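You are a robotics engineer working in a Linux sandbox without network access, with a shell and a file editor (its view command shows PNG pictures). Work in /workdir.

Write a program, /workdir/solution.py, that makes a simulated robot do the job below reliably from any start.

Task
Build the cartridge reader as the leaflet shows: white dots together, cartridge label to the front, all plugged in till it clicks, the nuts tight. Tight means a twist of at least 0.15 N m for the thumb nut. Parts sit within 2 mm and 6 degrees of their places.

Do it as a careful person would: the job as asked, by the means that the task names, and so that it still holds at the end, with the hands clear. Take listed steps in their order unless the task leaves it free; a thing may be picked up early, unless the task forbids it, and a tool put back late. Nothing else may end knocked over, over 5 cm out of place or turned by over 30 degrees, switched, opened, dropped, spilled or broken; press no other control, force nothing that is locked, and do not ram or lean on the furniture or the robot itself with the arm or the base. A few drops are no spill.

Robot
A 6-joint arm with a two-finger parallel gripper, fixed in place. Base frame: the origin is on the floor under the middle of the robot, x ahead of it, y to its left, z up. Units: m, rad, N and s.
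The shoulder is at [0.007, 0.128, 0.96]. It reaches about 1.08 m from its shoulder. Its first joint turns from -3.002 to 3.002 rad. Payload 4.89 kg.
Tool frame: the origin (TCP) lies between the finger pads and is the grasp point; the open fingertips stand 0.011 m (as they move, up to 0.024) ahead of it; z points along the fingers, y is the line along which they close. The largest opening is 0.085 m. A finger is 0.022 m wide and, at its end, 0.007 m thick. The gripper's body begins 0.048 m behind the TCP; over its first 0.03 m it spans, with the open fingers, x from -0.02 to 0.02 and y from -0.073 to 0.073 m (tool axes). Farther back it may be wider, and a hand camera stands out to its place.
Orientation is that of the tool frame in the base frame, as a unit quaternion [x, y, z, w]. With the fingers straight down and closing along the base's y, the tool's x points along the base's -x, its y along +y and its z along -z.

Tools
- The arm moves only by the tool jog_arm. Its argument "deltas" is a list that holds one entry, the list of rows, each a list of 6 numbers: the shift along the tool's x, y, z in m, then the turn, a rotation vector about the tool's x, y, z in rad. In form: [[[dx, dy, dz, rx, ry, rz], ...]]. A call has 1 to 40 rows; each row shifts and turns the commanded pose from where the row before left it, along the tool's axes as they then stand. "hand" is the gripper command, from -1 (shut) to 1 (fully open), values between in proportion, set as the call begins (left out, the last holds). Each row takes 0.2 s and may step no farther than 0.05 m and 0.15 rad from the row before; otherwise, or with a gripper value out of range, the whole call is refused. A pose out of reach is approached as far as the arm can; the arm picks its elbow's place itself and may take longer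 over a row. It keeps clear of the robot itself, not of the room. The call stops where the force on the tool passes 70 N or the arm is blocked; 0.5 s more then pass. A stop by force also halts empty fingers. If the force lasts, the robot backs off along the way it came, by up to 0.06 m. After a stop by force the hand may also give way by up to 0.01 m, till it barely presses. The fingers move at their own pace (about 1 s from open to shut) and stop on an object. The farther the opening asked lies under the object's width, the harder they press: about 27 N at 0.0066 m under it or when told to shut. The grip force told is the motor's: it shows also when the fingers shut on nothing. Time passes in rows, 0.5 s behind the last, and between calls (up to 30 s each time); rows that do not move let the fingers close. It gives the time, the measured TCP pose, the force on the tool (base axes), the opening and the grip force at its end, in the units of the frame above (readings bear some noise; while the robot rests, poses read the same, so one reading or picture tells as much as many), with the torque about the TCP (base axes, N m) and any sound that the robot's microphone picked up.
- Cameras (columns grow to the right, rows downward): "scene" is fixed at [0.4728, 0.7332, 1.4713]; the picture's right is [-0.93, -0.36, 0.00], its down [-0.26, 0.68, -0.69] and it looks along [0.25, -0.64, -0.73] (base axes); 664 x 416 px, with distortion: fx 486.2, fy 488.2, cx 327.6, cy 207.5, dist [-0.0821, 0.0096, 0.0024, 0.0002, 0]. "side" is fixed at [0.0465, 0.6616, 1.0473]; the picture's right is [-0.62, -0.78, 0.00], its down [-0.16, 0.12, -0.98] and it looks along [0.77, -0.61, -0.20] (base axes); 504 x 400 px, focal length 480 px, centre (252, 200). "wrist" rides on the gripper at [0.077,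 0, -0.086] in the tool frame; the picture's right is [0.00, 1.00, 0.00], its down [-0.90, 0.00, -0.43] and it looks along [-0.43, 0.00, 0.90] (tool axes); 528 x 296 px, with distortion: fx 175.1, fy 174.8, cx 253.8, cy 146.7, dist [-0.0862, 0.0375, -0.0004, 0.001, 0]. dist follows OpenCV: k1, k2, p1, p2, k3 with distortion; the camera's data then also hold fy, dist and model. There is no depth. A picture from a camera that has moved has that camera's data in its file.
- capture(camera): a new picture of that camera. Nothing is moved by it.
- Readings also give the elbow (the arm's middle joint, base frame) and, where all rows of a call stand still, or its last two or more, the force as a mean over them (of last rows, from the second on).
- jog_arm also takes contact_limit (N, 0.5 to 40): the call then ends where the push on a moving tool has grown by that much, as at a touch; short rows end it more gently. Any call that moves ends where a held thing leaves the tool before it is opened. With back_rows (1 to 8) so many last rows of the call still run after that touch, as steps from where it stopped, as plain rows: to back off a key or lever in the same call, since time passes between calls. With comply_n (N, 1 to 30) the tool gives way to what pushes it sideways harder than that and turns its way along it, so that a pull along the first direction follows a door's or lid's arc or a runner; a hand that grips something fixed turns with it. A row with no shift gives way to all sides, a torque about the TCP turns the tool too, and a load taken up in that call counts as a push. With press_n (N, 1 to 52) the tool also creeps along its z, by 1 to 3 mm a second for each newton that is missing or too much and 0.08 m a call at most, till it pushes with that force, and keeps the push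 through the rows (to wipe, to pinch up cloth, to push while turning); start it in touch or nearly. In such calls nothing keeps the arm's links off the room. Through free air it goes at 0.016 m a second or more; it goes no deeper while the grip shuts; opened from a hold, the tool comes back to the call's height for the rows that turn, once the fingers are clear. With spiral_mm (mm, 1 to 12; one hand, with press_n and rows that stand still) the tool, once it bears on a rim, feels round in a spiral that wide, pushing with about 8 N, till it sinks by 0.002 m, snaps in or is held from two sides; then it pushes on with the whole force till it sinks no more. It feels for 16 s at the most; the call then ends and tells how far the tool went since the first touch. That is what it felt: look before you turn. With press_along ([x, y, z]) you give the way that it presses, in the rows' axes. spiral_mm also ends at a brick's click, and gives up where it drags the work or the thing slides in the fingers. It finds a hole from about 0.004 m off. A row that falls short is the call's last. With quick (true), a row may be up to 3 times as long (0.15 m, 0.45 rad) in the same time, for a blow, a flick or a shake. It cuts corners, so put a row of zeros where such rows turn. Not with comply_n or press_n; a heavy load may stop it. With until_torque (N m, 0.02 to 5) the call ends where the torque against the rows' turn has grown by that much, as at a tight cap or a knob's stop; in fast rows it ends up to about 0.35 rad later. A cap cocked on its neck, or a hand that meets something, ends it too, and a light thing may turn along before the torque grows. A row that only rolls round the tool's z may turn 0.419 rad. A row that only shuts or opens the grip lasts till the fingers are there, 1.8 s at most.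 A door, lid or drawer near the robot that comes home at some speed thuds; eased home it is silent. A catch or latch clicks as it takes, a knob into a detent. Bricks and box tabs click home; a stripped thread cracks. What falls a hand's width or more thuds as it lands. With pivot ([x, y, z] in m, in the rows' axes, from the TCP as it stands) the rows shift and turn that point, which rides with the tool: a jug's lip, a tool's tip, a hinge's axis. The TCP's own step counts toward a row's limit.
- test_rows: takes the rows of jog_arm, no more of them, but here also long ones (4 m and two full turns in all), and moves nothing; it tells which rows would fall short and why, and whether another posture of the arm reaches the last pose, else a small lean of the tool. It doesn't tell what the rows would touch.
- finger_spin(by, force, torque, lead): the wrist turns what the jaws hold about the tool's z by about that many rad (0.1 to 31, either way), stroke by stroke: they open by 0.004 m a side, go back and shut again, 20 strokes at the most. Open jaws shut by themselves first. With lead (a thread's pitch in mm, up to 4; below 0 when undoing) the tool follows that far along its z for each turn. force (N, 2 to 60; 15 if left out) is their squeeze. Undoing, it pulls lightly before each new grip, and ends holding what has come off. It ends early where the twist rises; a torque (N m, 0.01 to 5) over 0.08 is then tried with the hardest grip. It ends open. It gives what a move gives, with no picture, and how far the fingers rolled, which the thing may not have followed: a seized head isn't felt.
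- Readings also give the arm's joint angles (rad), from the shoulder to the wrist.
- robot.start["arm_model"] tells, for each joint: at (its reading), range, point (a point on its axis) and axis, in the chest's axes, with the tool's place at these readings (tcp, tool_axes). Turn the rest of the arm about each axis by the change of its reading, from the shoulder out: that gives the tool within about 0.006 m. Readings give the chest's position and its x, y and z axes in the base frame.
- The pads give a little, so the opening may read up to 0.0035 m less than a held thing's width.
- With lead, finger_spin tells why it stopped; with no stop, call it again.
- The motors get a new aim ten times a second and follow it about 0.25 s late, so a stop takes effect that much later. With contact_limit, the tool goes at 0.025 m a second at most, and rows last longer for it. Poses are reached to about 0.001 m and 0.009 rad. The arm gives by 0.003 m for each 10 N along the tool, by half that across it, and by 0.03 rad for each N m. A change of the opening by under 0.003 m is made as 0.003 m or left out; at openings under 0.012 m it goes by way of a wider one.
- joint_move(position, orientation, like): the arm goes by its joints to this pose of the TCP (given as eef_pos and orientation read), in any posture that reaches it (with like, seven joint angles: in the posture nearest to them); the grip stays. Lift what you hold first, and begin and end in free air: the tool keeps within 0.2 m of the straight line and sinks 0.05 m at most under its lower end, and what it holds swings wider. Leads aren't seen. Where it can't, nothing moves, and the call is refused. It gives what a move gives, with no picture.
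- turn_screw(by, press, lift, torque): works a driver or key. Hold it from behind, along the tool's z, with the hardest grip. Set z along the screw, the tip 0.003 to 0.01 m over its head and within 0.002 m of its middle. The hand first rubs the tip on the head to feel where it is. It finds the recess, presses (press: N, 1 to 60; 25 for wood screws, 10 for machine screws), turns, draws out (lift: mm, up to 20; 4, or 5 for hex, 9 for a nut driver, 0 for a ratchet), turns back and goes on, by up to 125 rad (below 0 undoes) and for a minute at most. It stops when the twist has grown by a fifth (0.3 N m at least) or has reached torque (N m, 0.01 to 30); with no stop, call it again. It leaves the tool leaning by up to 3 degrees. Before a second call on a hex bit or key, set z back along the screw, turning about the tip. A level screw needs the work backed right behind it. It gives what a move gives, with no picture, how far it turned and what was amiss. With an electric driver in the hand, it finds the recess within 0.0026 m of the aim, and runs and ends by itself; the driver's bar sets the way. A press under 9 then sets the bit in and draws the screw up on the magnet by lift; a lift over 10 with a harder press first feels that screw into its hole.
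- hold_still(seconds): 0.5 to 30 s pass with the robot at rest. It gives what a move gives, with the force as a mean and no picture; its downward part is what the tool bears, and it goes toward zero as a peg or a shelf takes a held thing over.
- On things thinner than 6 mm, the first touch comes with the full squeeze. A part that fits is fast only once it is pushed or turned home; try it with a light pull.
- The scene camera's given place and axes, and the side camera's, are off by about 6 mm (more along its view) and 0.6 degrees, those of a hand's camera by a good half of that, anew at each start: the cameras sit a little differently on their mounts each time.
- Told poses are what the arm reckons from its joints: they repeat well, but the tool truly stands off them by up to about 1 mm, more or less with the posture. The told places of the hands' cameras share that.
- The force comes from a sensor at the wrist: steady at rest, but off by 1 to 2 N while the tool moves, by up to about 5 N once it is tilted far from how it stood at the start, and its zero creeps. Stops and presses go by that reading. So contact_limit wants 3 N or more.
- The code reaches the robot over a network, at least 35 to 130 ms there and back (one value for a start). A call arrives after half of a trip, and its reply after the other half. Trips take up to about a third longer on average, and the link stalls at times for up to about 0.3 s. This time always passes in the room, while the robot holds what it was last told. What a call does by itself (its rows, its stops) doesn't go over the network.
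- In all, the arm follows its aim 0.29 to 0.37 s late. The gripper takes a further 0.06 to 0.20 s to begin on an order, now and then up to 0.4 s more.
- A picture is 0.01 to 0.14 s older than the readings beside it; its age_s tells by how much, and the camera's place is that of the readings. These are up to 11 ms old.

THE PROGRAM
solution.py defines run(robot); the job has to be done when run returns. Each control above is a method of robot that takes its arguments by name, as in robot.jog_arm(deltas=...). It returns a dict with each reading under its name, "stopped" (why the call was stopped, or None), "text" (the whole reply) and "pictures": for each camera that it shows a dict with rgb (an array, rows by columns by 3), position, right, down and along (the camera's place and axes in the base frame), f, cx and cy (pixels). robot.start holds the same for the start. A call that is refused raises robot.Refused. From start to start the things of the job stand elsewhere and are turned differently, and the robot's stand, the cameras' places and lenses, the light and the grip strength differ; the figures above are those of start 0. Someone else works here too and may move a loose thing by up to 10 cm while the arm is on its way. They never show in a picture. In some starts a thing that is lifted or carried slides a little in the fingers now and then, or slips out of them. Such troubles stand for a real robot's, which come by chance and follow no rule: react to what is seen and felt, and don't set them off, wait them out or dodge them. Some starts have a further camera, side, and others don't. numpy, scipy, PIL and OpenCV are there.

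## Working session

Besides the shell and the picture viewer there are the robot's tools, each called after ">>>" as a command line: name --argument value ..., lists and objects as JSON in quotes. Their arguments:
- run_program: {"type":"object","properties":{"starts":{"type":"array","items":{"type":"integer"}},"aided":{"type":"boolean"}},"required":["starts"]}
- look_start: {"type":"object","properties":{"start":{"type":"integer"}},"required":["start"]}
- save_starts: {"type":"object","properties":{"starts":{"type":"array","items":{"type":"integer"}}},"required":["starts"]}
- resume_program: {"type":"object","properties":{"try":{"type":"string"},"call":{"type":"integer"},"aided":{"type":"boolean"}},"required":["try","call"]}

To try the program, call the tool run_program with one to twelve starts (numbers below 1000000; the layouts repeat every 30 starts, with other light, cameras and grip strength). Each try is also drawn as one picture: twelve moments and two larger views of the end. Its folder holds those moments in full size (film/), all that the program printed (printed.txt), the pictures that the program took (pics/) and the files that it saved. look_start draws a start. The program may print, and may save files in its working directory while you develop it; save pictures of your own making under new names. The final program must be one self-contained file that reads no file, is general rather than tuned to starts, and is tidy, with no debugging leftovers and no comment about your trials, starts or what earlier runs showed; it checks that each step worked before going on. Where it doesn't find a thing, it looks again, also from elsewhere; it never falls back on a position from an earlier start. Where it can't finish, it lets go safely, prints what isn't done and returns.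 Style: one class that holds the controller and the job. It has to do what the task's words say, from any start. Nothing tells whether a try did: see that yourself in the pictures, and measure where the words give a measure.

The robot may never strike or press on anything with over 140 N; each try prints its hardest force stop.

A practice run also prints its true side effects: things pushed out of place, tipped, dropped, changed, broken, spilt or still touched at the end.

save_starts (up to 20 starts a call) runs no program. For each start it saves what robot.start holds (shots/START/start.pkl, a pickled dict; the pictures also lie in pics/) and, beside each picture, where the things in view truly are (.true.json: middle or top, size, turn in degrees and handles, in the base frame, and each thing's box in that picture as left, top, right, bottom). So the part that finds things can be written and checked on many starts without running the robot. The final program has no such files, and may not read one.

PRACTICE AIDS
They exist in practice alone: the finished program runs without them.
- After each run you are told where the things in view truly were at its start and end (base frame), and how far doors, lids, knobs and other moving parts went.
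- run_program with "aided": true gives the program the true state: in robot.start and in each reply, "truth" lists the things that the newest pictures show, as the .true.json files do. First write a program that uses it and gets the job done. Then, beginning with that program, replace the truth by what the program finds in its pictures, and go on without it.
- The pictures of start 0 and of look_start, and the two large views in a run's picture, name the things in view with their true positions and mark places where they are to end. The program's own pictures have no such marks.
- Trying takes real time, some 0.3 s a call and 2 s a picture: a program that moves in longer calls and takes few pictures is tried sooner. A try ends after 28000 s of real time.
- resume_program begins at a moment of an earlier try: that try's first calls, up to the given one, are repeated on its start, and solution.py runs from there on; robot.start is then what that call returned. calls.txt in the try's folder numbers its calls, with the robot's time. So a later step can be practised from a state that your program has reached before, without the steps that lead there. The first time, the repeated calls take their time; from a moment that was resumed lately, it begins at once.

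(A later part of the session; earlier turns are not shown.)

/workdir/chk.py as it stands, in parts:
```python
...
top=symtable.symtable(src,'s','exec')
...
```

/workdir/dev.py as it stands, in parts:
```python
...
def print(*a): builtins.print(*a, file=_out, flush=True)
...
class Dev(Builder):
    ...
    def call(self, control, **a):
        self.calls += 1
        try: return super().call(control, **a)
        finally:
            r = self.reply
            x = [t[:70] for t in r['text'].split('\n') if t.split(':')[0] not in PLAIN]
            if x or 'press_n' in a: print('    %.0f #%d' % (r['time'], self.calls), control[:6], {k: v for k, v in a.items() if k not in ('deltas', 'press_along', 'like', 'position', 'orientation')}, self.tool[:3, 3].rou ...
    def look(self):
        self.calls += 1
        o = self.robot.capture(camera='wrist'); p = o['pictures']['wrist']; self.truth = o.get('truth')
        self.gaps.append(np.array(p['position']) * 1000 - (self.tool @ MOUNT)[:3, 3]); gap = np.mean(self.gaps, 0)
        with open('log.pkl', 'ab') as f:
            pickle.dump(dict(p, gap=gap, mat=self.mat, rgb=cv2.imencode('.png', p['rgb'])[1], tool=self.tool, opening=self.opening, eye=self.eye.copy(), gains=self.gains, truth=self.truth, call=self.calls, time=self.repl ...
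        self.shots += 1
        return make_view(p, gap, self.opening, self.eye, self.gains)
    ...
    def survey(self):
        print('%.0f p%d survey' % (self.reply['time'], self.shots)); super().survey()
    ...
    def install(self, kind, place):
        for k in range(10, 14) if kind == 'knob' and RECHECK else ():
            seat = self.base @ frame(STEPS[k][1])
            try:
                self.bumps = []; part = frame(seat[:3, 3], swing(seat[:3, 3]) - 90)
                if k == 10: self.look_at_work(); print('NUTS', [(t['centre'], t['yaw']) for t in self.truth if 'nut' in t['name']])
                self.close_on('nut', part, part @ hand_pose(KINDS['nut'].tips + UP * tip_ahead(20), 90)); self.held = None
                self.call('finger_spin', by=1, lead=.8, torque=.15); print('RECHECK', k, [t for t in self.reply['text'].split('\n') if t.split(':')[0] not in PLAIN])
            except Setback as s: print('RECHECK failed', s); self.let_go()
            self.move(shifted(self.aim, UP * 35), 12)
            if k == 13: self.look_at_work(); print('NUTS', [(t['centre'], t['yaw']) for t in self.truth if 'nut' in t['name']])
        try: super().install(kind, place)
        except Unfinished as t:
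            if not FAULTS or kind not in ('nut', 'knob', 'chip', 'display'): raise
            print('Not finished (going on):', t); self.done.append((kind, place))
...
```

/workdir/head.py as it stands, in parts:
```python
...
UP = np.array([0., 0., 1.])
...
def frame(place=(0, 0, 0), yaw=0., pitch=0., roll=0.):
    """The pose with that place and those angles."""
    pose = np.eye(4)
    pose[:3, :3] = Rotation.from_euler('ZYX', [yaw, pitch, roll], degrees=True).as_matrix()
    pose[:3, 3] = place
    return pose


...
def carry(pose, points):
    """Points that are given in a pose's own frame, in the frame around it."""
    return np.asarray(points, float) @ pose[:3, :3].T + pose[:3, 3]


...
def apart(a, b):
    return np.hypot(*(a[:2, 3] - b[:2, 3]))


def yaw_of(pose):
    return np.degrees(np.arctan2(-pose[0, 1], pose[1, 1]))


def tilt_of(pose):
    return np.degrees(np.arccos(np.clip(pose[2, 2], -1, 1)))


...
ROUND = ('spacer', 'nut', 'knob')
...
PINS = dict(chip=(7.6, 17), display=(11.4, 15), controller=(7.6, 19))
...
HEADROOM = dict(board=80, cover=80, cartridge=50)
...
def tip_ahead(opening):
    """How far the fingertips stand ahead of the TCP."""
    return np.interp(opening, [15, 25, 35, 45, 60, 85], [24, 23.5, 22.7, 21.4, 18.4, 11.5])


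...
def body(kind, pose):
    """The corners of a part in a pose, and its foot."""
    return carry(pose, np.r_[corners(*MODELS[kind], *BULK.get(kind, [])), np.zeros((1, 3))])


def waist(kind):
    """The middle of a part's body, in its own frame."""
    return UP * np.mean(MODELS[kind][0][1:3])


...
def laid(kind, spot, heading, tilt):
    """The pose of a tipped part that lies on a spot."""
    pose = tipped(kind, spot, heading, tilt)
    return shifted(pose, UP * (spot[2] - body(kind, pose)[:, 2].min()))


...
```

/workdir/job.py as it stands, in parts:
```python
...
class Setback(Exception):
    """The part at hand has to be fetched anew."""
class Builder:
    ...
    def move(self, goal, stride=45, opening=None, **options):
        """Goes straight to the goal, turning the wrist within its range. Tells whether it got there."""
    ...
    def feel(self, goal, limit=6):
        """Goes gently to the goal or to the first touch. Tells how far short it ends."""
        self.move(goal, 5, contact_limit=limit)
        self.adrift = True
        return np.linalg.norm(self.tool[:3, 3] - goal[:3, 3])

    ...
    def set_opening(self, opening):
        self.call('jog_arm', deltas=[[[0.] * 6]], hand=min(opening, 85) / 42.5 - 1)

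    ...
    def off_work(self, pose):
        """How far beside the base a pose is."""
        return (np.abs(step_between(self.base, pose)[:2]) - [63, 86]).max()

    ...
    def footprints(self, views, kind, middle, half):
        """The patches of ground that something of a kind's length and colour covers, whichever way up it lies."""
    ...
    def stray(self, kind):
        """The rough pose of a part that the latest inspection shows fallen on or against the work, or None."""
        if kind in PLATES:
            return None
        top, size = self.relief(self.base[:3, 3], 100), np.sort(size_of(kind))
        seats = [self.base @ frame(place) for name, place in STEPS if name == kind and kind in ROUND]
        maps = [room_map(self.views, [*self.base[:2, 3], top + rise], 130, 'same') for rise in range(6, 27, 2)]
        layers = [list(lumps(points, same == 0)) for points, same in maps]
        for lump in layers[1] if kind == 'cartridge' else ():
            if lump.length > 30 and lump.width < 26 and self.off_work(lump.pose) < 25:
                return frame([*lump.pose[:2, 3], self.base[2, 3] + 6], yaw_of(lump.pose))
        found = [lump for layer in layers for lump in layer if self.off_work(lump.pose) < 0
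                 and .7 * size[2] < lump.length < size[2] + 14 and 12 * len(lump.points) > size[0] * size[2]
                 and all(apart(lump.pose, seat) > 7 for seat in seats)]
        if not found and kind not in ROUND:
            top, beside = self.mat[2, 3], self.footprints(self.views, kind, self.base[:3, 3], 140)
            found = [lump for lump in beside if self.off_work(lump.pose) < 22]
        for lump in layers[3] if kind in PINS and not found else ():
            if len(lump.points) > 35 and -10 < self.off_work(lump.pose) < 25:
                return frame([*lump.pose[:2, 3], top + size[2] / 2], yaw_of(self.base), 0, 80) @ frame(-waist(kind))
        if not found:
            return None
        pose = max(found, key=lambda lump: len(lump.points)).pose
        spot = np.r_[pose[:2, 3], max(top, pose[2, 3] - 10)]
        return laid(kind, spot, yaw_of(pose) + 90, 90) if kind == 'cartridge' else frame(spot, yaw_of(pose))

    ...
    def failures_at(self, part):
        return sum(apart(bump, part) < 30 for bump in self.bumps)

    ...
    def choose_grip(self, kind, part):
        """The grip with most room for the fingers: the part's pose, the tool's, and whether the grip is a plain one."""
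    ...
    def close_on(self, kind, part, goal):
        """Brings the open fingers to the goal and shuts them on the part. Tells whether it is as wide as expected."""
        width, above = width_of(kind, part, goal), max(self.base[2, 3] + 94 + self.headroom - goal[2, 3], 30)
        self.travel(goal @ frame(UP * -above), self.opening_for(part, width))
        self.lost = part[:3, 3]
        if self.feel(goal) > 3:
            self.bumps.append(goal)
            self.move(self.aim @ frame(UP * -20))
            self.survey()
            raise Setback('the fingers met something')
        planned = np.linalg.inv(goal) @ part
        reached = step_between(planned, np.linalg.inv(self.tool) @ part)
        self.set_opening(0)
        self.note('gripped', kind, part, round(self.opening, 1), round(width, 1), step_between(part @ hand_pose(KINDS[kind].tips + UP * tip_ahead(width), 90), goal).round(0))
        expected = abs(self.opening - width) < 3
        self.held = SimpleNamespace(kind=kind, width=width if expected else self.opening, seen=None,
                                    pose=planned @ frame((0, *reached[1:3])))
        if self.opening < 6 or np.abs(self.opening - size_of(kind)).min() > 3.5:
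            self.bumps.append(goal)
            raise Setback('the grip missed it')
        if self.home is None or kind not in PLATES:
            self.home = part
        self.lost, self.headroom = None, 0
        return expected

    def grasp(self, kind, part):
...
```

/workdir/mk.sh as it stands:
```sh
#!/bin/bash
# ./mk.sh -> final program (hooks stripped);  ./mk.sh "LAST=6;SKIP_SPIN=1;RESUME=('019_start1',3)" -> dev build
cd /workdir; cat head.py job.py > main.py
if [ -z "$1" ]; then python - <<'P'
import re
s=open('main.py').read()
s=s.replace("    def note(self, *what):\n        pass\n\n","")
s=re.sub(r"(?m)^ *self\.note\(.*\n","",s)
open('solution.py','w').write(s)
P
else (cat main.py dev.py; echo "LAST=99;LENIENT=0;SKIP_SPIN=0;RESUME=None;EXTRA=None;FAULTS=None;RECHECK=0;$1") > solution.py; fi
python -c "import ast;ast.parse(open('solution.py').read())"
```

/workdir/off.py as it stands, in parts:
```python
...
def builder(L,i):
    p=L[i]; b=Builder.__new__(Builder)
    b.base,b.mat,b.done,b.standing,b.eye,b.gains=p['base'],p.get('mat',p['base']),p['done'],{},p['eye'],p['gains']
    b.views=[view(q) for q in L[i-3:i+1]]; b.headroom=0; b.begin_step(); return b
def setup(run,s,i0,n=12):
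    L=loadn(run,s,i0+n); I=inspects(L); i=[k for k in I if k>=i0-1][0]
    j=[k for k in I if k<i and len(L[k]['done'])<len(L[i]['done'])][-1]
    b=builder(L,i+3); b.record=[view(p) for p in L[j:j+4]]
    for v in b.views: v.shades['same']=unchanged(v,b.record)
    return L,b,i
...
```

```bash
cd /workdir && cp head.py head_v10.py && cp job.py job_v10.py && python - <<'E'
s=open('job.py').read()
old=s[s.index("        found = [lump for layer in layers for lump in layer if self.off_work(lump.pose) < 0"):s.index("        if not found and kind not in ROUND:")]
new='''        changes = [lump for layer in layers for lump in layer if self.off_work(lump.pose) < 0
                   and lump.length < size[2] + 14 and 12 * len(lump.points) > size[0] * size[2]
                   and all(apart(lump.pose, seat) > 7 for seat in seats)]
        found, beside = [lump for lump in changes if lump.length > .7 * size[2]], []
'''
s=s.replace(old,new)
old=s[s.index("        if not found and kind not in ROUND:"):s.index("        return laid(kind, spot, yaw_of(pose) + 90, 90) if kind == 'cartridge'")]
new='''        if not found and kind not in ROUND:
            found = beside = [lump for lump in self.footprints(self.views, kind, self.base[:3, 3], 140)
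                              if self.off_work(lump.pose) < 22]
        for lump in layers[3] if kind in PINS and not found else ():
            if len(lump.points) > 35 and -10 < self.off_work(lump.pose) < 25:
                return frame([*lump.pose[:2, 3], self.mat[2, 3] + size[2] / 2], yaw_of(self.base), 0, 80) @ frame(-waist(kind))
        if not found and not changes:
            return None
        pose = max(found or changes, key=lambda lump: len(lump.points)).pose
        spot = np.r_[pose[:2, 3], self.mat[2, 3] if beside else max(top, pose[2, 3] - 10)]
'''
s=s.replace(old,new)
s=s.replace('''                return frame([*lump.pose[:2, 3], self.mat[2, 3] + size[2] / 2], yaw_of(self.base), 0, 80) @ frame(-waist(kind))
''','''                middle = [*lump.pose[:2, 3], self.mat[2, 3] + size[2] / 2]
                return frame(middle, yaw_of(self.base), 0, 80) @ frame(-waist(kind))
''')
old=s[s.index("        if self.feel(goal) > 3:"):s.index("        planned = np.linalg.inv(goal) @ part")]
new='''        hindered = self.feel(goal) > 3
        if hindered:
            self.bumps.append(goal)
            # Where that keeps happening, a part that stands out over its neighbours is taken by its top.
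            overlap = body(kind, part)[:, 2].max() - carry(self.tool, UP * tip_ahead(width))[2]
            if kind in HEADROOM or overlap < 3.5 or self.failures_at(part) < 3:
                self.move(self.aim @ frame(UP * -20))
                self.survey()
                raise Setback('the fingers met something')
            self.move(self.aim @ frame(-UP))
'''
s=s.replace(old,new)
s=s.replace('''        self.lost, self.headroom = None, 0
        return expected
''','''        self.lost, self.headroom = None, 0
        return expected and not hindered
''').replace('''shuts them on the part. Tells whether it is as wide as expected."""''','''shuts them on the part. Tells whether that went as planned."""''')
open('job.py','w').write(s)
s=open('dev.py').read()
old=s[s.index("                self.call('finger_spin', by=1, lead=.8, torque=.15)"):s.index("            except Setback as s: print('RECHECK failed'")]
new='''                self.call('hold_still', seconds=1); zero = self.reply['wrist_torque'][2]; series = []
                yaw = lambda: (self.look(), min(self.truth, key=lambda t: np.linalg.norm(np.array(t['centre']) * 1000 - seat[:3, 3] - UP * 6))['yaw'])[1]
                series.append((0, yaw()))
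                for n in range(16):
                    self.call('jog_arm', deltas=[[[0, 0, 0, 0, 0, .025], [0.] * 6]]); t = round(self.reply['wrist_torque'][2] - zero, 2)
                    series.append((t, yaw()))
                    if t > .29: break
                print('RECHECK', k, zero, series)
                self.aim = self.tool; self.set_opening(28); self.adrift = True
'''
s=s.replace(old,new)
open('dev.py','w').write(s)
E
sed -n '/def stray/,/def close_in/p' job.py; ./mk.sh && python chk.py | grep -v "unused local"; export OPENBLAS_NUM_THREADS=1; cat > t62.py <<'E'
from off import *
L,b,i=setup('039',113,130); kind='controller'
p=b.stray(kind); print(p[:3,3],yaw_of(p))
c=builder(L,i+7); pose,tool,plain=c.choose_grip(kind,p); print(carry(tool,UP*23.5),yaw_of(tool),tilt_of(tool),plain)
E
python t62.py
```

```text
    def stray(self, kind):
        """The rough pose of a part that the latest inspection shows fallen on or against the work, or None."""
        if kind in PLATES:
            return None
        top, size = self.relief(self.base[:3, 3], 100), np.sort(size_of(kind))
        seats = [self.base @ frame(place) for name, place in STEPS if name == kind and kind in ROUND]
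        maps = [room_map(self.views, [*self.base[:2, 3], top + rise], 130, 'same') for rise in range(6, 27, 2)]
        layers = [list(lumps(points, same == 0)) for points, same in maps]
        for lump in layers[1] if kind == 'cartridge' else ():
            if lump.length > 30 and lump.width < 26 and self.off_work(lump.pose) < 25:
                return frame([*lump.pose[:2, 3], self.base[2, 3] + 6], yaw_of(lump.pose))
        changes = [lump for layer in layers for lump in layer if self.off_work(lump.pose) < 0
                   and lump.length < size[2] + 14 and 12 * len(lump.points) > size[0] * size[2]
                   and all(apart(lump.pose, seat) > 7 for seat in seats)]
        found, beside = [lump for lump in changes if lump.length > .7 * size[2]], []
        if not found and kind not in ROUND:
            found = beside = [lump for lump in self.footprints(self.views, kind, self.base[:3, 3], 140)
                              if self.off_work(lump.pose) < 22]
        for lump in layers[3] if kind in PINS and not found else ():
            if len(lump.points) > 35 and -10 < self.off_work(lump.pose) < 25:
                middle = [*lump.pose[:2, 3], self.mat[2, 3] + size[2] / 2]
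                return frame(middle, yaw_of(self.base), 0, 80) @ frame(-waist(kind))
        if not found and not changes:
            return None
        pose = max(found or changes, key=lambda lump: len(lump.points)).pose
        spot = np.r_[pose[:2, 3], self.mat[2, 3] if beside else max(top, pose[2, 3] - 10)]
        return laid(kind, spot, yaw_of(pose) + 90, 90) if kind == 'cartridge' else frame(spot, yaw_of(pose))

    def close_in(self, kind, place, least):
unused globals {'run'}
unknown attrs set()
unused attrs {'__init__', 'build'}
max col 120 lines 1571
[725.98339844 152.90010071 765.4182965 ] 180.0
[725.98339844 160.90010071 775.6482965 ] 90.00000000000001 180.0 False
```

```bash
cd /workdir && ./mk.sh "RECHECK=1;FAULTS=lambda r:list(r.choice(['spacer','board','chip','display','controller','cover','nut','knob','cartridge'],2,replace=False))"
```

```text
(no output)
```

>>> run_program --starts '[110,113,115,116,117,118,119,120,121,122,123,124]' --aided true

```text
start 110: the program ran to its end; ended at 4040 s after 2416 calls; force stops 0; side effects: none; picture: runs/040_start110/film.png
truly, at the start (base frame, m): spacer middle [0.542, 0.121, 0.749], turned -171.0 degrees; spacer middle [0.52, 0.186, 0.748], turned 140.0 degrees; spacer middle [0.563, 0.201, 0.749], turned -99.0 degrees; spacer middle [0.519, 0.338, 0.747], turned -80.0 degrees; reader board middle [0.75, 0.401, 0.771], turned -90.0 degrees; clear cover middle [0.75, -0.029, 0.761], turned -90.0 degrees; memory chip middle [0.635, 0.336, 0.748], turned -90.0 degrees; memory chip middle [0.594, 0.341, 0.748], turned -117.0 degrees; controller module middle [0.522, 0.407, 0.748], turned -95.0 degrees; display module middle [0.599, 0.413, 0.75], turned 125.0 degrees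; thumb nut middle [0.635, 0.046, 0.75], turned -90.0 degrees; thumb nut middle [0.635, -0.009, 0.75], turned -90.0 degrees; thumb nut middle [0.575, 0.046, 0.75], turned -90.0 degrees; thumb nut middle [0.588, -0.012, 0.75], turned -152.0 degrees; menu knob middle [0.594, -0.179, 0.747], turned 124.0 degrees; game cartridge middle [0.635, -0.076, 0.773], turned -90.0 degrees
truly, at the end (base frame, m): spacer middle [0.737, 0.26, 0.759], turned -168.0 degrees; spacer middle [0.737, 0.11, 0.759], turned 173.0 degrees; spacer middle [0.633, 0.26, 0.759], turned -105.0 degrees; spacer middle [0.633, 0.11, 0.759], turned -42.0 degrees; reader board middle [0.686, 0.185, 0.784], turned -90.0 degrees; clear cover middle [0.686, 0.185, 0.782], turned -90.0 degrees; memory chip middle [0.694, 0.227, 0.77], turned -90.0 degrees; memory chip middle [0.664, 0.329, 0.752], turned 120.0 degrees; controller module middle [0.693, 0.175, 0.774], turned -90.0 degrees; display module middle [0.661, 0.184, 0.772], turned -90.0 degrees; thumb nut middle [0.737, 0.26, 0.796], turned -115.0 degrees; thumb nut middle [0.737, 0.11, 0.796], turned -92.0 degrees; thumb nut middle [0.633, 0.26, 0.796], turned -115.0 degrees; thumb nut middle [0.633, 0.11, 0.796], turned 170.0 degrees; menu knob middle [0.673, 0.135, 0.8], turned 121.0 degrees; game cartridge middle [0.726, 0.185, 0.798], turned -90.0 degrees

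start 113: the program ran to its end; ended at 2004 s after 1024 calls; force stops 0; side effects: none; picture: runs/040_start113/film.png
truly, at the start (base frame, m): spacer middle [0.605, 0.159, 0.749], turned 72.0 degrees; spacer middle [0.604, 0.074, 0.749], turned 119.0 degrees; spacer middle [0.564, 0.189, 0.746], turned -97.0 degrees; spacer middle [0.586, 0.236, 0.749], turned 40.0 degrees; reader board middle [0.8, 0.351, 0.771], turned -90.0 degrees; clear cover middle [0.826, -0.079, 0.759], turned 165.0 degrees; memory chip middle [0.677, 0.259, 0.748], turned 22.0 degrees; memory chip middle [0.583, 0.306, 0.748], turned -21.0 degrees; controller module middle [0.685, 0.361, 0.751], turned -90.0 degrees; display module middle [0.589, 0.368, 0.75], turned 67.0 degrees; thumb nut middle [0.685, -0.004, 0.75], turned -90.0 degrees; thumb nut middle [0.685, -0.059, 0.75], turned -90.0 degrees; thumb nut middle [0.644, 0.003, 0.75], turned 77.0 degrees; thumb nut middle [0.625, -0.059, 0.75], turned -90.0 degrees; menu knob middle [0.617, -0.223, 0.747], turned 131.0 degrees; game cartridge middle [0.685, -0.126, 0.773], turned -90.0 degrees
truly, at the end (base frame, m): reader board middle [0.736, 0.136, 0.784], turned -90.0 degrees; clear cover middle [0.736, 0.136, 0.782], turned -90.0 degrees; memory chip middle [0.744, 0.178, 0.77], turned -90.0 degrees; memory chip middle [0.708, 0.178, 0.77], turned -90.0 degrees; controller module middle [0.744, 0.125, 0.774], turned -90.0 degrees; display module middle [0.706, 0.126, 0.774], turned -90.0 degrees; thumb nut middle [0.683, 0.061, 0.796], turned -128.0 degrees; thumb nut middle [0.788, 0.211, 0.796], turned -106.0 degrees; thumb nut middle [0.684, 0.211, 0.796], turned 43.0 degrees; thumb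 nut middle [0.787, 0.061, 0.796], turned -127.0 degrees; menu knob middle [0.724, 0.086, 0.8], turned 126.0 degrees; game cartridge middle [0.776, 0.136, 0.798], turned -90.0 degrees; reader base middle [0.736, 0.136, 0.772], turned -90.0 degrees; reader kit mat middle [0.725, 0.136, 0.746], turned -90.0 degrees; cartridge reader leaflet middle [1.064, 0.187, 0.873], turned -82.0 degrees

start 115: the program ran to its end; ended at 1979 s after 962 calls; force stops 0; side effects: none; picture: runs/040_start115/film.png
truly, at the start (base frame, m): spacer middle [0.487, 0.151, 0.749], turned 152.0 degrees; spacer middle [0.487, 0.055, 0.749], turned -78.0 degrees; spacer middle [0.535, -0.031, 0.749], turned 1.0 degrees; spacer middle [0.467, -0.122, 0.745], turned -9.0 degrees; reader board middle [0.72, 0.262, 0.771], turned 144.0 degrees; clear cover middle [0.7, -0.179, 0.761], turned -90.0 degrees; memory chip middle [0.585, 0.164, 0.748], turned -89.0 degrees; memory chip middle [0.53, 0.045, 0.748], turned 4.0 degrees; controller module middle [0.574, 0.255, 0.751], turned 136.0 degrees; display module middle [0.494, 0.328, 0.75], turned 104.0 degrees; thumb nut middle [0.595, -0.088, 0.75], turned 94.0 degrees; thumb nut middle [0.585, -0.159, 0.75], turned -90.0 degrees; thumb nut middle [0.518, -0.095, 0.75], turned 54.0 degrees; thumb nut middle [0.525, -0.159, 0.75], turned -90.0 degrees; menu knob middle [0.477, -0.34, 0.747], turned 96.0 degrees; game cartridge middle [0.585, -0.226, 0.773], turned -90.0 degrees
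truly, at the end (base frame, m): spacer middle [0.688, -0.04, 0.759], turned 160.0 degrees; spacer middle [0.584, 0.11, 0.759], turned -77.0 degrees; spacer middle [0.688, 0.11, 0.759], turned 27.0 degrees; spacer middle [0.584, -0.04, 0.759], turned -43.0 degrees; reader board middle [0.636, 0.035, 0.784], turned -90.0 degrees; clear cover middle [0.636, 0.035, 0.782], turned -90.0 degrees; memory chip middle [0.644, 0.077, 0.77], turned -90.0 degrees; memory chip middle [0.608, 0.077, 0.77], turned -90.0 degrees; controller module middle [0.644, 0.025, 0.774], turned -90.0 degrees; display module middle [0.606, 0.025, 0.774], turned -90.0 degrees; thumb nut middle [0.583, -0.04, 0.796], turned 89.0 degrees; thumb nut middle [0.687, 0.11, 0.796], turned -114.0 degrees; thumb nut middle [0.583, 0.11, 0.796], turned 12.0 degrees; thumb nut middle [0.687, -0.04, 0.796], turned -141.0 degrees; menu knob middle [0.624, -0.015, 0.8], turned -138.0 degrees; game cartridge middle [0.676, 0.035, 0.798], turned -90.0 degrees

start 116: the program ran to its end; ended at 1938 s after 945 calls; force stops 0; side effects: none; picture: runs/040_start116/film.png
truly, at the start (base frame, m): spacer middle [0.731, -0.024, 0.749], turned -39.0 degrees; spacer middle [0.682, 0.213, 0.749], turned -41.0 degrees; spacer middle [0.65, 0.098, 0.749], turned 165.0 degrees; spacer middle [0.638, 0.005, 0.749], turned 33.0 degrees; reader board middle [0.85, 0.301, 0.771], turned -90.0 degrees; clear cover middle [0.85, -0.129, 0.761], turned -90.0 degrees; memory chip middle [0.735, 0.236, 0.748], turned -90.0 degrees; memory chip middle [0.63, 0.242, 0.746], turned 88.0 degrees; controller module middle [0.648, 0.408, 0.75], turned 26.0 degrees; display module middle [0.742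, 0.364, 0.75], turned -20.0 degrees; thumb nut middle [0.748, -0.067, 0.75], turned 179.0 degrees; thumb nut middle [0.735, -0.109, 0.75], turned -90.0 degrees; thumb nut middle [0.657, -0.056, 0.75], turned 9.0 degrees; thumb nut middle [0.675, -0.109, 0.75], turned -90.0 degrees; menu knob middle [0.646, -0.162, 0.751], turned -144.0 degrees; game cartridge middle [0.735, -0.176, 0.773], turned -90.0 degrees
truly, at the end (base frame, m): spacer middle [0.735, 0.012, 0.759], turned -33.0 degrees; spacer middle [0.734, 0.161, 0.759], turned 157.0 degrees; reader board middle [0.786, 0.086, 0.784], turned -90.0 degrees; clear cover middle [0.786, 0.086, 0.782], turned -90.0 degrees; memory chip middle [0.758, 0.128, 0.77], turned -90.0 degrees; memory chip middle [0.794, 0.128, 0.77], turned -90.0 degrees; controller module middle [0.794, 0.076, 0.774], turned -90.0 degrees; display module middle [0.756, 0.076, 0.774], turned -90.0 degrees; thumb nut middle [0.838, 0.012, 0.796], turned 139.0 degrees; thumb nut middle [0.838, 0.162, 0.796], turned -106.0 degrees; thumb nut middle [0.734, 0.161, 0.796], turned -35.0 degrees; thumb nut middle [0.734, 0.011, 0.796], turned -136.0 degrees; menu knob middle [0.774, 0.036, 0.8], turned -142.0 degrees; game cartridge middle [0.826, 0.086, 0.798], turned -90.0 degrees; reader base middle [0.786, 0.086, 0.772], turned -90.0 degrees; reader kit mat middle [0.775, 0.086, 0.746], turned -90.0 degrees

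start 117: the program ran to its end; ended at 1921 s after 968 calls; force stops 0; side effects: none; picture: runs/040_start117/film.png
truly, at the start (base frame, m): spacer middle [0.477, 0.068, 0.749], turned 82.0 degrees; spacer middle [0.478, 0.126, 0.749], turned -72.0 degrees; spacer middle [0.483, 0.014, 0.749], turned 4.0 degrees; spacer middle [0.536, 0.0, 0.749], turned 21.0 degrees; reader board middle [0.716, 0.233, 0.771], turned 159.0 degrees; clear cover middle [0.7, -0.179, 0.761], turned -90.0 degrees; memory chip middle [0.587, 0.155, 0.748], turned -17.0 degrees; memory chip middle [0.472, 0.183, 0.748], turned -138.0 degrees; controller module middle [0.585, 0.261, 0.751], turned -90.0 degrees; display module middle [0.494, 0.302, 0.75], turned 82.0 degrees; thumb nut middle [0.585, -0.104, 0.75], turned -90.0 degrees; thumb nut middle [0.585, -0.159, 0.75], turned -90.0 degrees; thumb nut middle [0.525, -0.104, 0.75], turned -90.0 degrees; thumb nut middle [0.505, -0.179, 0.75], turned -53.0 degrees; menu knob middle [0.702, -0.316, 0.747], turned 25.0 degrees; game cartridge middle [0.585, -0.226, 0.773], turned -90.0 degrees
truly, at the end (base frame, m): reader board middle [0.636, 0.038, 0.784], turned -90.0 degrees; clear cover middle [0.636, 0.038, 0.782], turned -90.0 degrees; memory chip middle [0.608, 0.08, 0.77], turned -90.0 degrees; memory chip middle [0.644, 0.08, 0.77], turned -90.0 degrees; controller module middle [0.644, 0.027, 0.774], turned -90.0 degrees; display module middle [0.606, 0.028, 0.774], turned -90.0 degrees; thumb nut middle [0.584, -0.038, 0.796], turned -140.0 degrees; thumb nut middle [0.584, 0.112, 0.796], turned -119.0 degrees; thumb nut middle [0.688, 0.112, 0.796], turned -135.0 degrees; thumb nut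 middle [0.688, -0.038, 0.796], turned -94.0 degrees; menu knob middle [0.624, -0.012, 0.8], turned 19.0 degrees; game cartridge middle [0.676, 0.038, 0.798], turned -90.0 degrees; reader base middle [0.636, 0.037, 0.772], turned -90.0 degrees; reader kit mat middle [0.625, 0.037, 0.746], turned -90.0 degrees; cartridge reader leaflet middle [0.962, -0.038, 0.873], turned -84.0 degrees

start 118: the program ran to its end; ended at 1986 s after 1039 calls; force stops 0; side effects: none; picture: runs/040_start118/film.png
truly, at the start (base frame, m): spacer middle [0.615, 0.227, 0.745], turned 90.0 degrees; spacer middle [0.64, 0.074, 0.749], turned 76.0 degrees; spacer middle [0.634, 0.386, 0.749], turned -16.0 degrees; spacer middle [0.635, 0.111, 0.749], turned 119.0 degrees; reader board middle [0.85, 0.401, 0.771], turned -90.0 degrees; clear cover middle [0.878, -0.023, 0.761], turned -63.0 degrees; memory chip middle [0.722, 0.35, 0.748], turned 19.0 degrees; memory chip middle [0.686, 0.285, 0.748], turned 115.0 degrees; controller module middle [0.749, 0.457, 0.751], turned -153.0 degrees; display module middle [0.675, 0.411, 0.75], turned -90.0 degrees; thumb nut middle [0.726, 0.033, 0.75], turned 8.0 degrees; thumb nut middle [0.735, -0.009, 0.75], turned -90.0 degrees; thumb nut middle [0.675, 0.046, 0.75], turned -90.0 degrees; thumb nut middle [0.691, -0.023, 0.75], turned -104.0 degrees; menu knob middle [0.63, -0.125, 0.751], turned 161.0 degrees; game cartridge middle [0.735, -0.076, 0.773], turned -90.0 degrees
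truly, at the end (base frame, m): spacer middle [0.734, 0.111, 0.759], turned 110.0 degrees; spacer middle [0.734, 0.261, 0.759], turned 63.0 degrees; spacer middle [0.838, 0.261, 0.759], turned -14.0 degrees; spacer middle [0.838, 0.111, 0.759], turned 81.0 degrees; reader board middle [0.786, 0.186, 0.784], turned -90.0 degrees; clear cover middle [0.786, 0.186, 0.782], turned -90.0 degrees; memory chip middle [0.794, 0.228, 0.77], turned -90.0 degrees; memory chip middle [0.758, 0.228, 0.77], turned -90.0 degrees; controller module middle [0.794, 0.176, 0.775], turned -90.0 degrees; display module middle [0.756, 0.176, 0.774], turned -90.0 degrees; thumb nut middle [0.733, 0.111, 0.796], turned -37.0 degrees; thumb nut middle [0.838, 0.261, 0.796], turned -94.0 degrees; thumb nut middle [0.734, 0.261, 0.796], turned -110.0 degrees; thumb nut middle [0.837, 0.111, 0.796], turned -136.0 degrees; menu knob middle [0.774, 0.136, 0.8], turned 166.0 degrees; game cartridge middle [0.826, 0.186, 0.798], turned -90.0 degrees

start 119: the program ran to its end; ended at 1825 s after 930 calls; force stops 0; side effects: none; picture: runs/040_start119/film.png
truly, at the start (base frame, m): spacer middle [0.637, 0.117, 0.749], turned -137.0 degrees; spacer middle [0.584, 0.067, 0.749], turned -119.0 degrees; spacer middle [0.597, 0.229, 0.749], turned -174.0 degrees; spacer middle [0.644, 0.15, 0.749], turned -151.0 degrees; reader board middle [0.8, 0.351, 0.771], turned -90.0 degrees; clear cover middle [0.8, -0.079, 0.761], turned -90.0 degrees; memory chip middle [0.685, 0.286, 0.748], turned -90.0 degrees; memory chip middle [0.59, 0.14, 0.748], turned -130.0 degrees; controller module middle [0.604, 0.422, 0.751], turned -169.0 degrees; display module middle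 [0.581, 0.361, 0.748], turned 83.0 degrees; thumb nut middle [0.685, -0.004, 0.75], turned -90.0 degrees; thumb nut middle [0.685, -0.059, 0.75], turned -90.0 degrees; thumb nut middle [0.608, 0.002, 0.75], turned -125.0 degrees; thumb nut middle [0.625, -0.059, 0.75], turned -90.0 degrees; menu knob middle [0.73, -0.252, 0.747], turned -72.0 degrees; game cartridge middle [0.685, -0.126, 0.773], turned -90.0 degrees
truly, at the end (base frame, m): reader board middle [0.736, 0.137, 0.784], turned -90.0 degrees; clear cover middle [0.736, 0.138, 0.782], turned -90.0 degrees; memory chip middle [0.709, 0.179, 0.77], turned -90.0 degrees; memory chip middle [0.745, 0.179, 0.77], turned -90.0 degrees; controller module middle [0.744, 0.127, 0.774], turned -90.0 degrees; display module middle [0.706, 0.127, 0.774], turned -90.0 degrees; thumb nut middle [0.787, 0.062, 0.796], turned -127.0 degrees; thumb nut middle [0.788, 0.212, 0.796], turned -103.0 degrees; thumb nut middle [0.684, 0.212, 0.796], turned -166.0 degrees; thumb nut middle [0.683, 0.062, 0.796], turned -125.0 degrees; menu knob middle [0.724, 0.087, 0.8], turned -73.0 degrees; game cartridge middle [0.776, 0.137, 0.798], turned -90.0 degrees; reader base middle [0.736, 0.137, 0.772], turned -90.0 degrees; reader kit mat middle [0.725, 0.136, 0.746], turned -90.0 degrees; cartridge reader leaflet middle [1.035, 0.13, 0.873], turned -85.0 degrees

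start 120: the program ran to its end; ended at 1887 s after 906 calls; force stops 0; side effects: none; picture: runs/040_start120/film.png
truly, at the start (base frame, m): spacer middle [0.648, 0.058, 0.749], turned 158.0 degrees; spacer middle [0.75, 0.329, 0.749], turned -7.0 degrees; spacer middle [0.64, 0.336, 0.749], turned -124.0 degrees; spacer middle [0.629, 0.142, 0.749], turned -65.0 degrees; reader board middle [0.875, 0.376, 0.771], turned 93.0 degrees; clear cover middle [0.85, -0.079, 0.761], turned -90.0 degrees; memory chip middle [0.745, 0.274, 0.748], turned -118.0 degrees; memory chip middle [0.63, 0.282, 0.748], turned 67.0 degrees; controller module middle [0.623, 0.393, 0.748], turned 81.0 degrees; display module middle [0.742, 0.37, 0.75], turned -172.0 degrees; thumb nut middle [0.745, -0.011, 0.75], turned -73.0 degrees; thumb nut middle [0.735, -0.059, 0.75], turned -90.0 degrees; thumb nut middle [0.675, -0.004, 0.75], turned -90.0 degrees; thumb nut middle [0.675, -0.059, 0.75], turned -90.0 degrees; menu knob middle [0.763, -0.192, 0.75], turned -162.0 degrees; game cartridge middle [0.735, -0.126, 0.773], turned -90.0 degrees
truly, at the end (base frame, m): spacer middle [0.735, 0.212, 0.759], turned 151.0 degrees; spacer middle [0.838, 0.212, 0.759], turned -7.0 degrees; spacer middle [0.838, 0.062, 0.759], turned -128.0 degrees; spacer middle [0.734, 0.062, 0.759], turned -65.0 degrees; reader board middle [0.787, 0.137, 0.784], turned -90.0 degrees; clear cover middle [0.787, 0.137, 0.782], turned -90.0 degrees; memory chip middle [0.759, 0.179, 0.77], turned -90.0 degrees; memory chip middle [0.795, 0.179, 0.77], turned -90.0 degrees; controller module middle [0.795, 0.127, 0.774], turned -90.0 degrees; display module middle [0.757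, 0.127, 0.774], turned -90.0 degrees; thumb nut middle [0.734, 0.062, 0.796], turned -139.0 degrees; thumb nut middle [0.838, 0.212, 0.796], turned -64.0 degrees; thumb nut middle [0.734, 0.212, 0.796], turned -121.0 degrees; thumb nut middle [0.838, 0.062, 0.796], turned -121.0 degrees; menu knob middle [0.775, 0.087, 0.8], turned -94.0 degrees; game cartridge middle [0.827, 0.137, 0.798], turned -90.0 degrees

start 121: the program ran to its end; ended at 2006 s after 1089 calls; force stops 0; side effects: none; picture: runs/040_start121/film.png
truly, at the start (base frame, m): spacer middle [0.568, -0.116, 0.747], turned 132.0 degrees; spacer middle [0.621, 0.228, 0.749], turned 100.0 degrees; spacer middle [0.571, 0.107, 0.748], turned 92.0 degrees; spacer middle [0.567, 0.004, 0.745], turned 76.0 degrees; reader board middle [0.8, 0.251, 0.771], turned -90.0 degrees; clear cover middle [0.824, -0.192, 0.759], turned -172.0 degrees; memory chip middle [0.685, 0.186, 0.748], turned -90.0 degrees; memory chip middle [0.582, 0.185, 0.748], turned -162.0 degrees; controller module middle [0.569, 0.25, 0.75], turned 142.0 degrees; display module middle [0.664, 0.254, 0.75], turned 12.0 degrees; thumb nut middle [0.667, -0.121, 0.75], turned -161.0 degrees; thumb nut middle [0.685, -0.159, 0.75], turned -90.0 degrees; thumb nut middle [0.625, -0.104, 0.75], turned -90.0 degrees; thumb nut middle [0.637, -0.171, 0.75], turned 137.0 degrees; menu knob middle [0.651, -0.334, 0.747], turned -112.0 degrees; game cartridge middle [0.685, -0.226, 0.773], turned -90.0 degrees
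truly, at the end (base frame, m): spacer middle [0.788, -0.038, 0.759], turned 80.0 degrees; spacer middle [0.788, 0.111, 0.759], turned 92.0 degrees; spacer middle [0.684, -0.039, 0.759], turned 108.0 degrees; spacer middle [0.685, 0.111, 0.759], turned 48.0 degrees; reader board middle [0.737, 0.036, 0.784], turned -90.0 degrees; clear cover middle [0.737, 0.036, 0.782], turned -90.0 degrees; memory chip middle [0.709, 0.078, 0.77], turned -90.0 degrees; memory chip middle [0.745, 0.078, 0.77], turned -90.0 degrees; controller module middle [0.745, 0.026, 0.774], turned -90.0 degrees; display module middle [0.707, 0.026, 0.774], turned -90.0 degrees; thumb nut middle [0.788, 0.111, 0.796], turned 170.0 degrees; thumb nut middle [0.685, -0.039, 0.796], turned -142.0 degrees; thumb nut middle [0.684, 0.111, 0.796], turned -124.0 degrees; thumb nut middle [0.789, -0.039, 0.796], turned 89.0 degrees; menu knob middle [0.725, -0.014, 0.8], turned -56.0 degrees; game cartridge middle [0.777, 0.036, 0.798], turned -90.0 degrees

start 122: the program ran to its end; ended at 26 s after 17 calls; force stops 0; side effects: none; picture: runs/040_start122/film.png
truly, at the start (base frame, m): spacer middle [0.574, 0.068, 0.749], turned -139.0 degrees; spacer middle [0.521, 0.0, 0.747], turned 109.0 degrees; spacer middle [0.542, 0.047, 0.749], turned 145.0 degrees; spacer middle [0.56, -0.017, 0.749], turned 76.0 degrees; reader board middle [0.762, 0.262, 0.768], turned -179.0 degrees; clear cover middle [0.777, -0.177, 0.761], turned 108.0 degrees; memory chip middle [0.635, 0.186, 0.748], turned -90.0 degrees; memory chip middle [0.53, 0.186, 0.748], turned -162.0 degrees; controller module middle [0.635, 0.261, 0.751], turned -90.0 degrees; display module middle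 [0.515, 0.33, 0.748], turned -46.0 degrees; thumb nut middle [0.635, -0.104, 0.75], turned -90.0 degrees; thumb nut middle [0.635, -0.159, 0.75], turned -90.0 degrees; thumb nut middle [0.58, -0.115, 0.75], turned 25.0 degrees; thumb nut middle [0.565, -0.172, 0.75], turned 130.0 degrees; menu knob middle [0.687, -0.322, 0.747], turned -117.0 degrees; game cartridge middle [0.635, -0.226, 0.773], turned -90.0 degrees
truly, at the end (base frame, m): spacer middle [0.574, 0.068, 0.749], turned -139.0 degrees; spacer middle [0.521, 0.0, 0.747], turned 109.0 degrees; spacer middle [0.542, 0.047, 0.749], turned 145.0 degrees; spacer middle [0.56, -0.017, 0.749], turned 76.0 degrees; reader board middle [0.762, 0.262, 0.768], turned -179.0 degrees; clear cover middle [0.777, -0.177, 0.761], turned 108.0 degrees; memory chip middle [0.635, 0.186, 0.748], turned -90.0 degrees; memory chip middle [0.53, 0.186, 0.748], turned -162.0 degrees; controller module middle [0.635, 0.261, 0.751], turned -90.0 degrees; display module middle [0.515, 0.33, 0.748], turned -46.0 degrees; thumb nut middle [0.635, -0.104, 0.75], turned -90.0 degrees; thumb nut middle [0.635, -0.159, 0.75], turned -90.0 degrees; thumb nut middle [0.58, -0.115, 0.75], turned 25.0 degrees; thumb nut middle [0.565, -0.172, 0.75], turned 130.0 degrees; menu knob middle [0.687, -0.322, 0.747], turned -117.0 degrees; game cartridge middle [0.635, -0.226, 0.773], turned -90.0 degrees

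start 123: the program ran to its end; ended at 1843 s after 950 calls; force stops 0; side effects: none; picture: runs/040_start123/film.png
truly, at the start (base frame, m): spacer middle [0.52, 0.039, 0.749], turned -3.0 degrees; spacer middle [0.495, 0.15, 0.749], turned 140.0 degrees; spacer middle [0.584, -0.022, 0.749], turned -87.0 degrees; spacer middle [0.468, 0.216, 0.747], turned -170.0 degrees; reader board middle [0.714, 0.356, 0.771], turned 11.0 degrees; clear cover middle [0.7, -0.129, 0.761], turned -90.0 degrees; memory chip middle [0.608, 0.199, 0.748], turned -163.0 degrees; memory chip middle [0.467, -0.005, 0.747], turned 12.0 degrees; controller module middle [0.585, 0.311, 0.751], turned -90.0 degrees; display module middle [0.489, 0.342, 0.75], turned 102.0 degrees; thumb nut middle [0.585, -0.054, 0.75], turned -90.0 degrees; thumb nut middle [0.569, -0.116, 0.75], turned -47.0 degrees; thumb nut middle [0.525, -0.054, 0.75], turned -90.0 degrees; thumb nut middle [0.525, -0.109, 0.75], turned -90.0 degrees; menu knob middle [0.495, -0.168, 0.751], turned -164.0 degrees; game cartridge middle [0.585, -0.176, 0.773], turned -90.0 degrees
truly, at the end (base frame, m): spacer middle [0.688, 0.161, 0.759], turned 28.0 degrees; spacer middle [0.687, 0.011, 0.759], turned 145.0 degrees; spacer middle [0.583, 0.012, 0.759], turned -151.0 degrees; reader board middle [0.635, 0.086, 0.784], turned -91.0 degrees; clear cover middle [0.635, 0.086, 0.782], turned -91.0 degrees; memory chip middle [0.643, 0.128, 0.77], turned -91.0 degrees; memory chip middle [0.607, 0.129, 0.77], turned -91.0 degrees; controller module middle [0.643, 0.076, 0.774], turned -91.0 degrees; display module middle [0.605, 0.076, 0.774], turned -91.0 degrees; thumb nut middle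 [0.582, 0.012, 0.796], turned -135.0 degrees; thumb nut middle [0.687, 0.161, 0.796], turned -87.0 degrees; thumb nut middle [0.583, 0.162, 0.796], turned -128.0 degrees; thumb nut middle [0.686, 0.011, 0.796], turned -133.0 degrees; menu knob middle [0.623, 0.036, 0.8], turned -156.0 degrees; game cartridge middle [0.675, 0.086, 0.798], turned -90.0 degrees; reader base middle [0.635, 0.086, 0.772], turned -90.0 degrees

start 124: the program ran to its end; ended at 2074 s after 1095 calls; force stops 0; side effects: none; picture: runs/040_start124/film.png
truly, at the start (base frame, m): spacer middle [0.766, 0.299, 0.749], turned 34.0 degrees; spacer middle [0.768, -0.044, 0.749], turned 26.0 degrees; spacer middle [0.63, 0.171, 0.749], turned -118.0 degrees; spacer middle [0.617, 0.013, 0.745], turned -31.0 degrees; reader board middle [0.85, 0.301, 0.771], turned -90.0 degrees; clear cover middle [0.862, -0.103, 0.761], turned 92.0 degrees; memory chip middle [0.76, 0.215, 0.748], turned -71.0 degrees; memory chip middle [0.699, 0.231, 0.748], turned -11.0 degrees; controller module middle [0.735, 0.311, 0.751], turned -90.0 degrees; display module middle [0.615, 0.317, 0.749], turned -10.0 degrees; thumb nut middle [0.735, -0.054, 0.75], turned -90.0 degrees; thumb nut middle [0.735, -0.109, 0.75], turned -90.0 degrees; thumb nut middle [0.693, -0.043, 0.75], turned 115.0 degrees; thumb nut middle [0.675, -0.109, 0.75], turned -90.0 degrees; menu knob middle [0.642, -0.168, 0.751], turned 140.0 degrees; game cartridge middle [0.735, -0.176, 0.773], turned -90.0 degrees
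truly, at the end (base frame, m): spacer middle [0.733, 0.012, 0.759], turned 16.0 degrees; spacer middle [0.838, 0.012, 0.759], turned -111.0 degrees; spacer middle [0.734, 0.162, 0.759], turned -37.0 degrees; reader board middle [0.786, 0.087, 0.784], turned -90.0 degrees; clear cover middle [0.785, 0.088, 0.782], turned -90.0 degrees; memory chip middle [0.758, 0.129, 0.77], turned -90.0 degrees; memory chip middle [0.794, 0.129, 0.77], turned -90.0 degrees; controller module middle [0.794, 0.077, 0.775], turned -90.0 degrees; display module middle [0.756, 0.078, 0.774], turned -90.0 degrees; thumb nut middle [0.733, 0.012, 0.796], turned -128.0 degrees; thumb nut middle [0.733, 0.162, 0.796], turned -106.0 degrees; thumb nut middle [0.837, 0.012, 0.796], turned 81.0 degrees; thumb nut middle [0.837, 0.162, 0.796], turned -87.0 degrees; menu knob middle [0.774, 0.037, 0.8], turned 140.0 degrees; game cartridge middle [0.826, 0.087, 0.798], turned -90.0 degrees; reader base middle [0.785, 0.087, 0.772], turned -90.0 degrees
```

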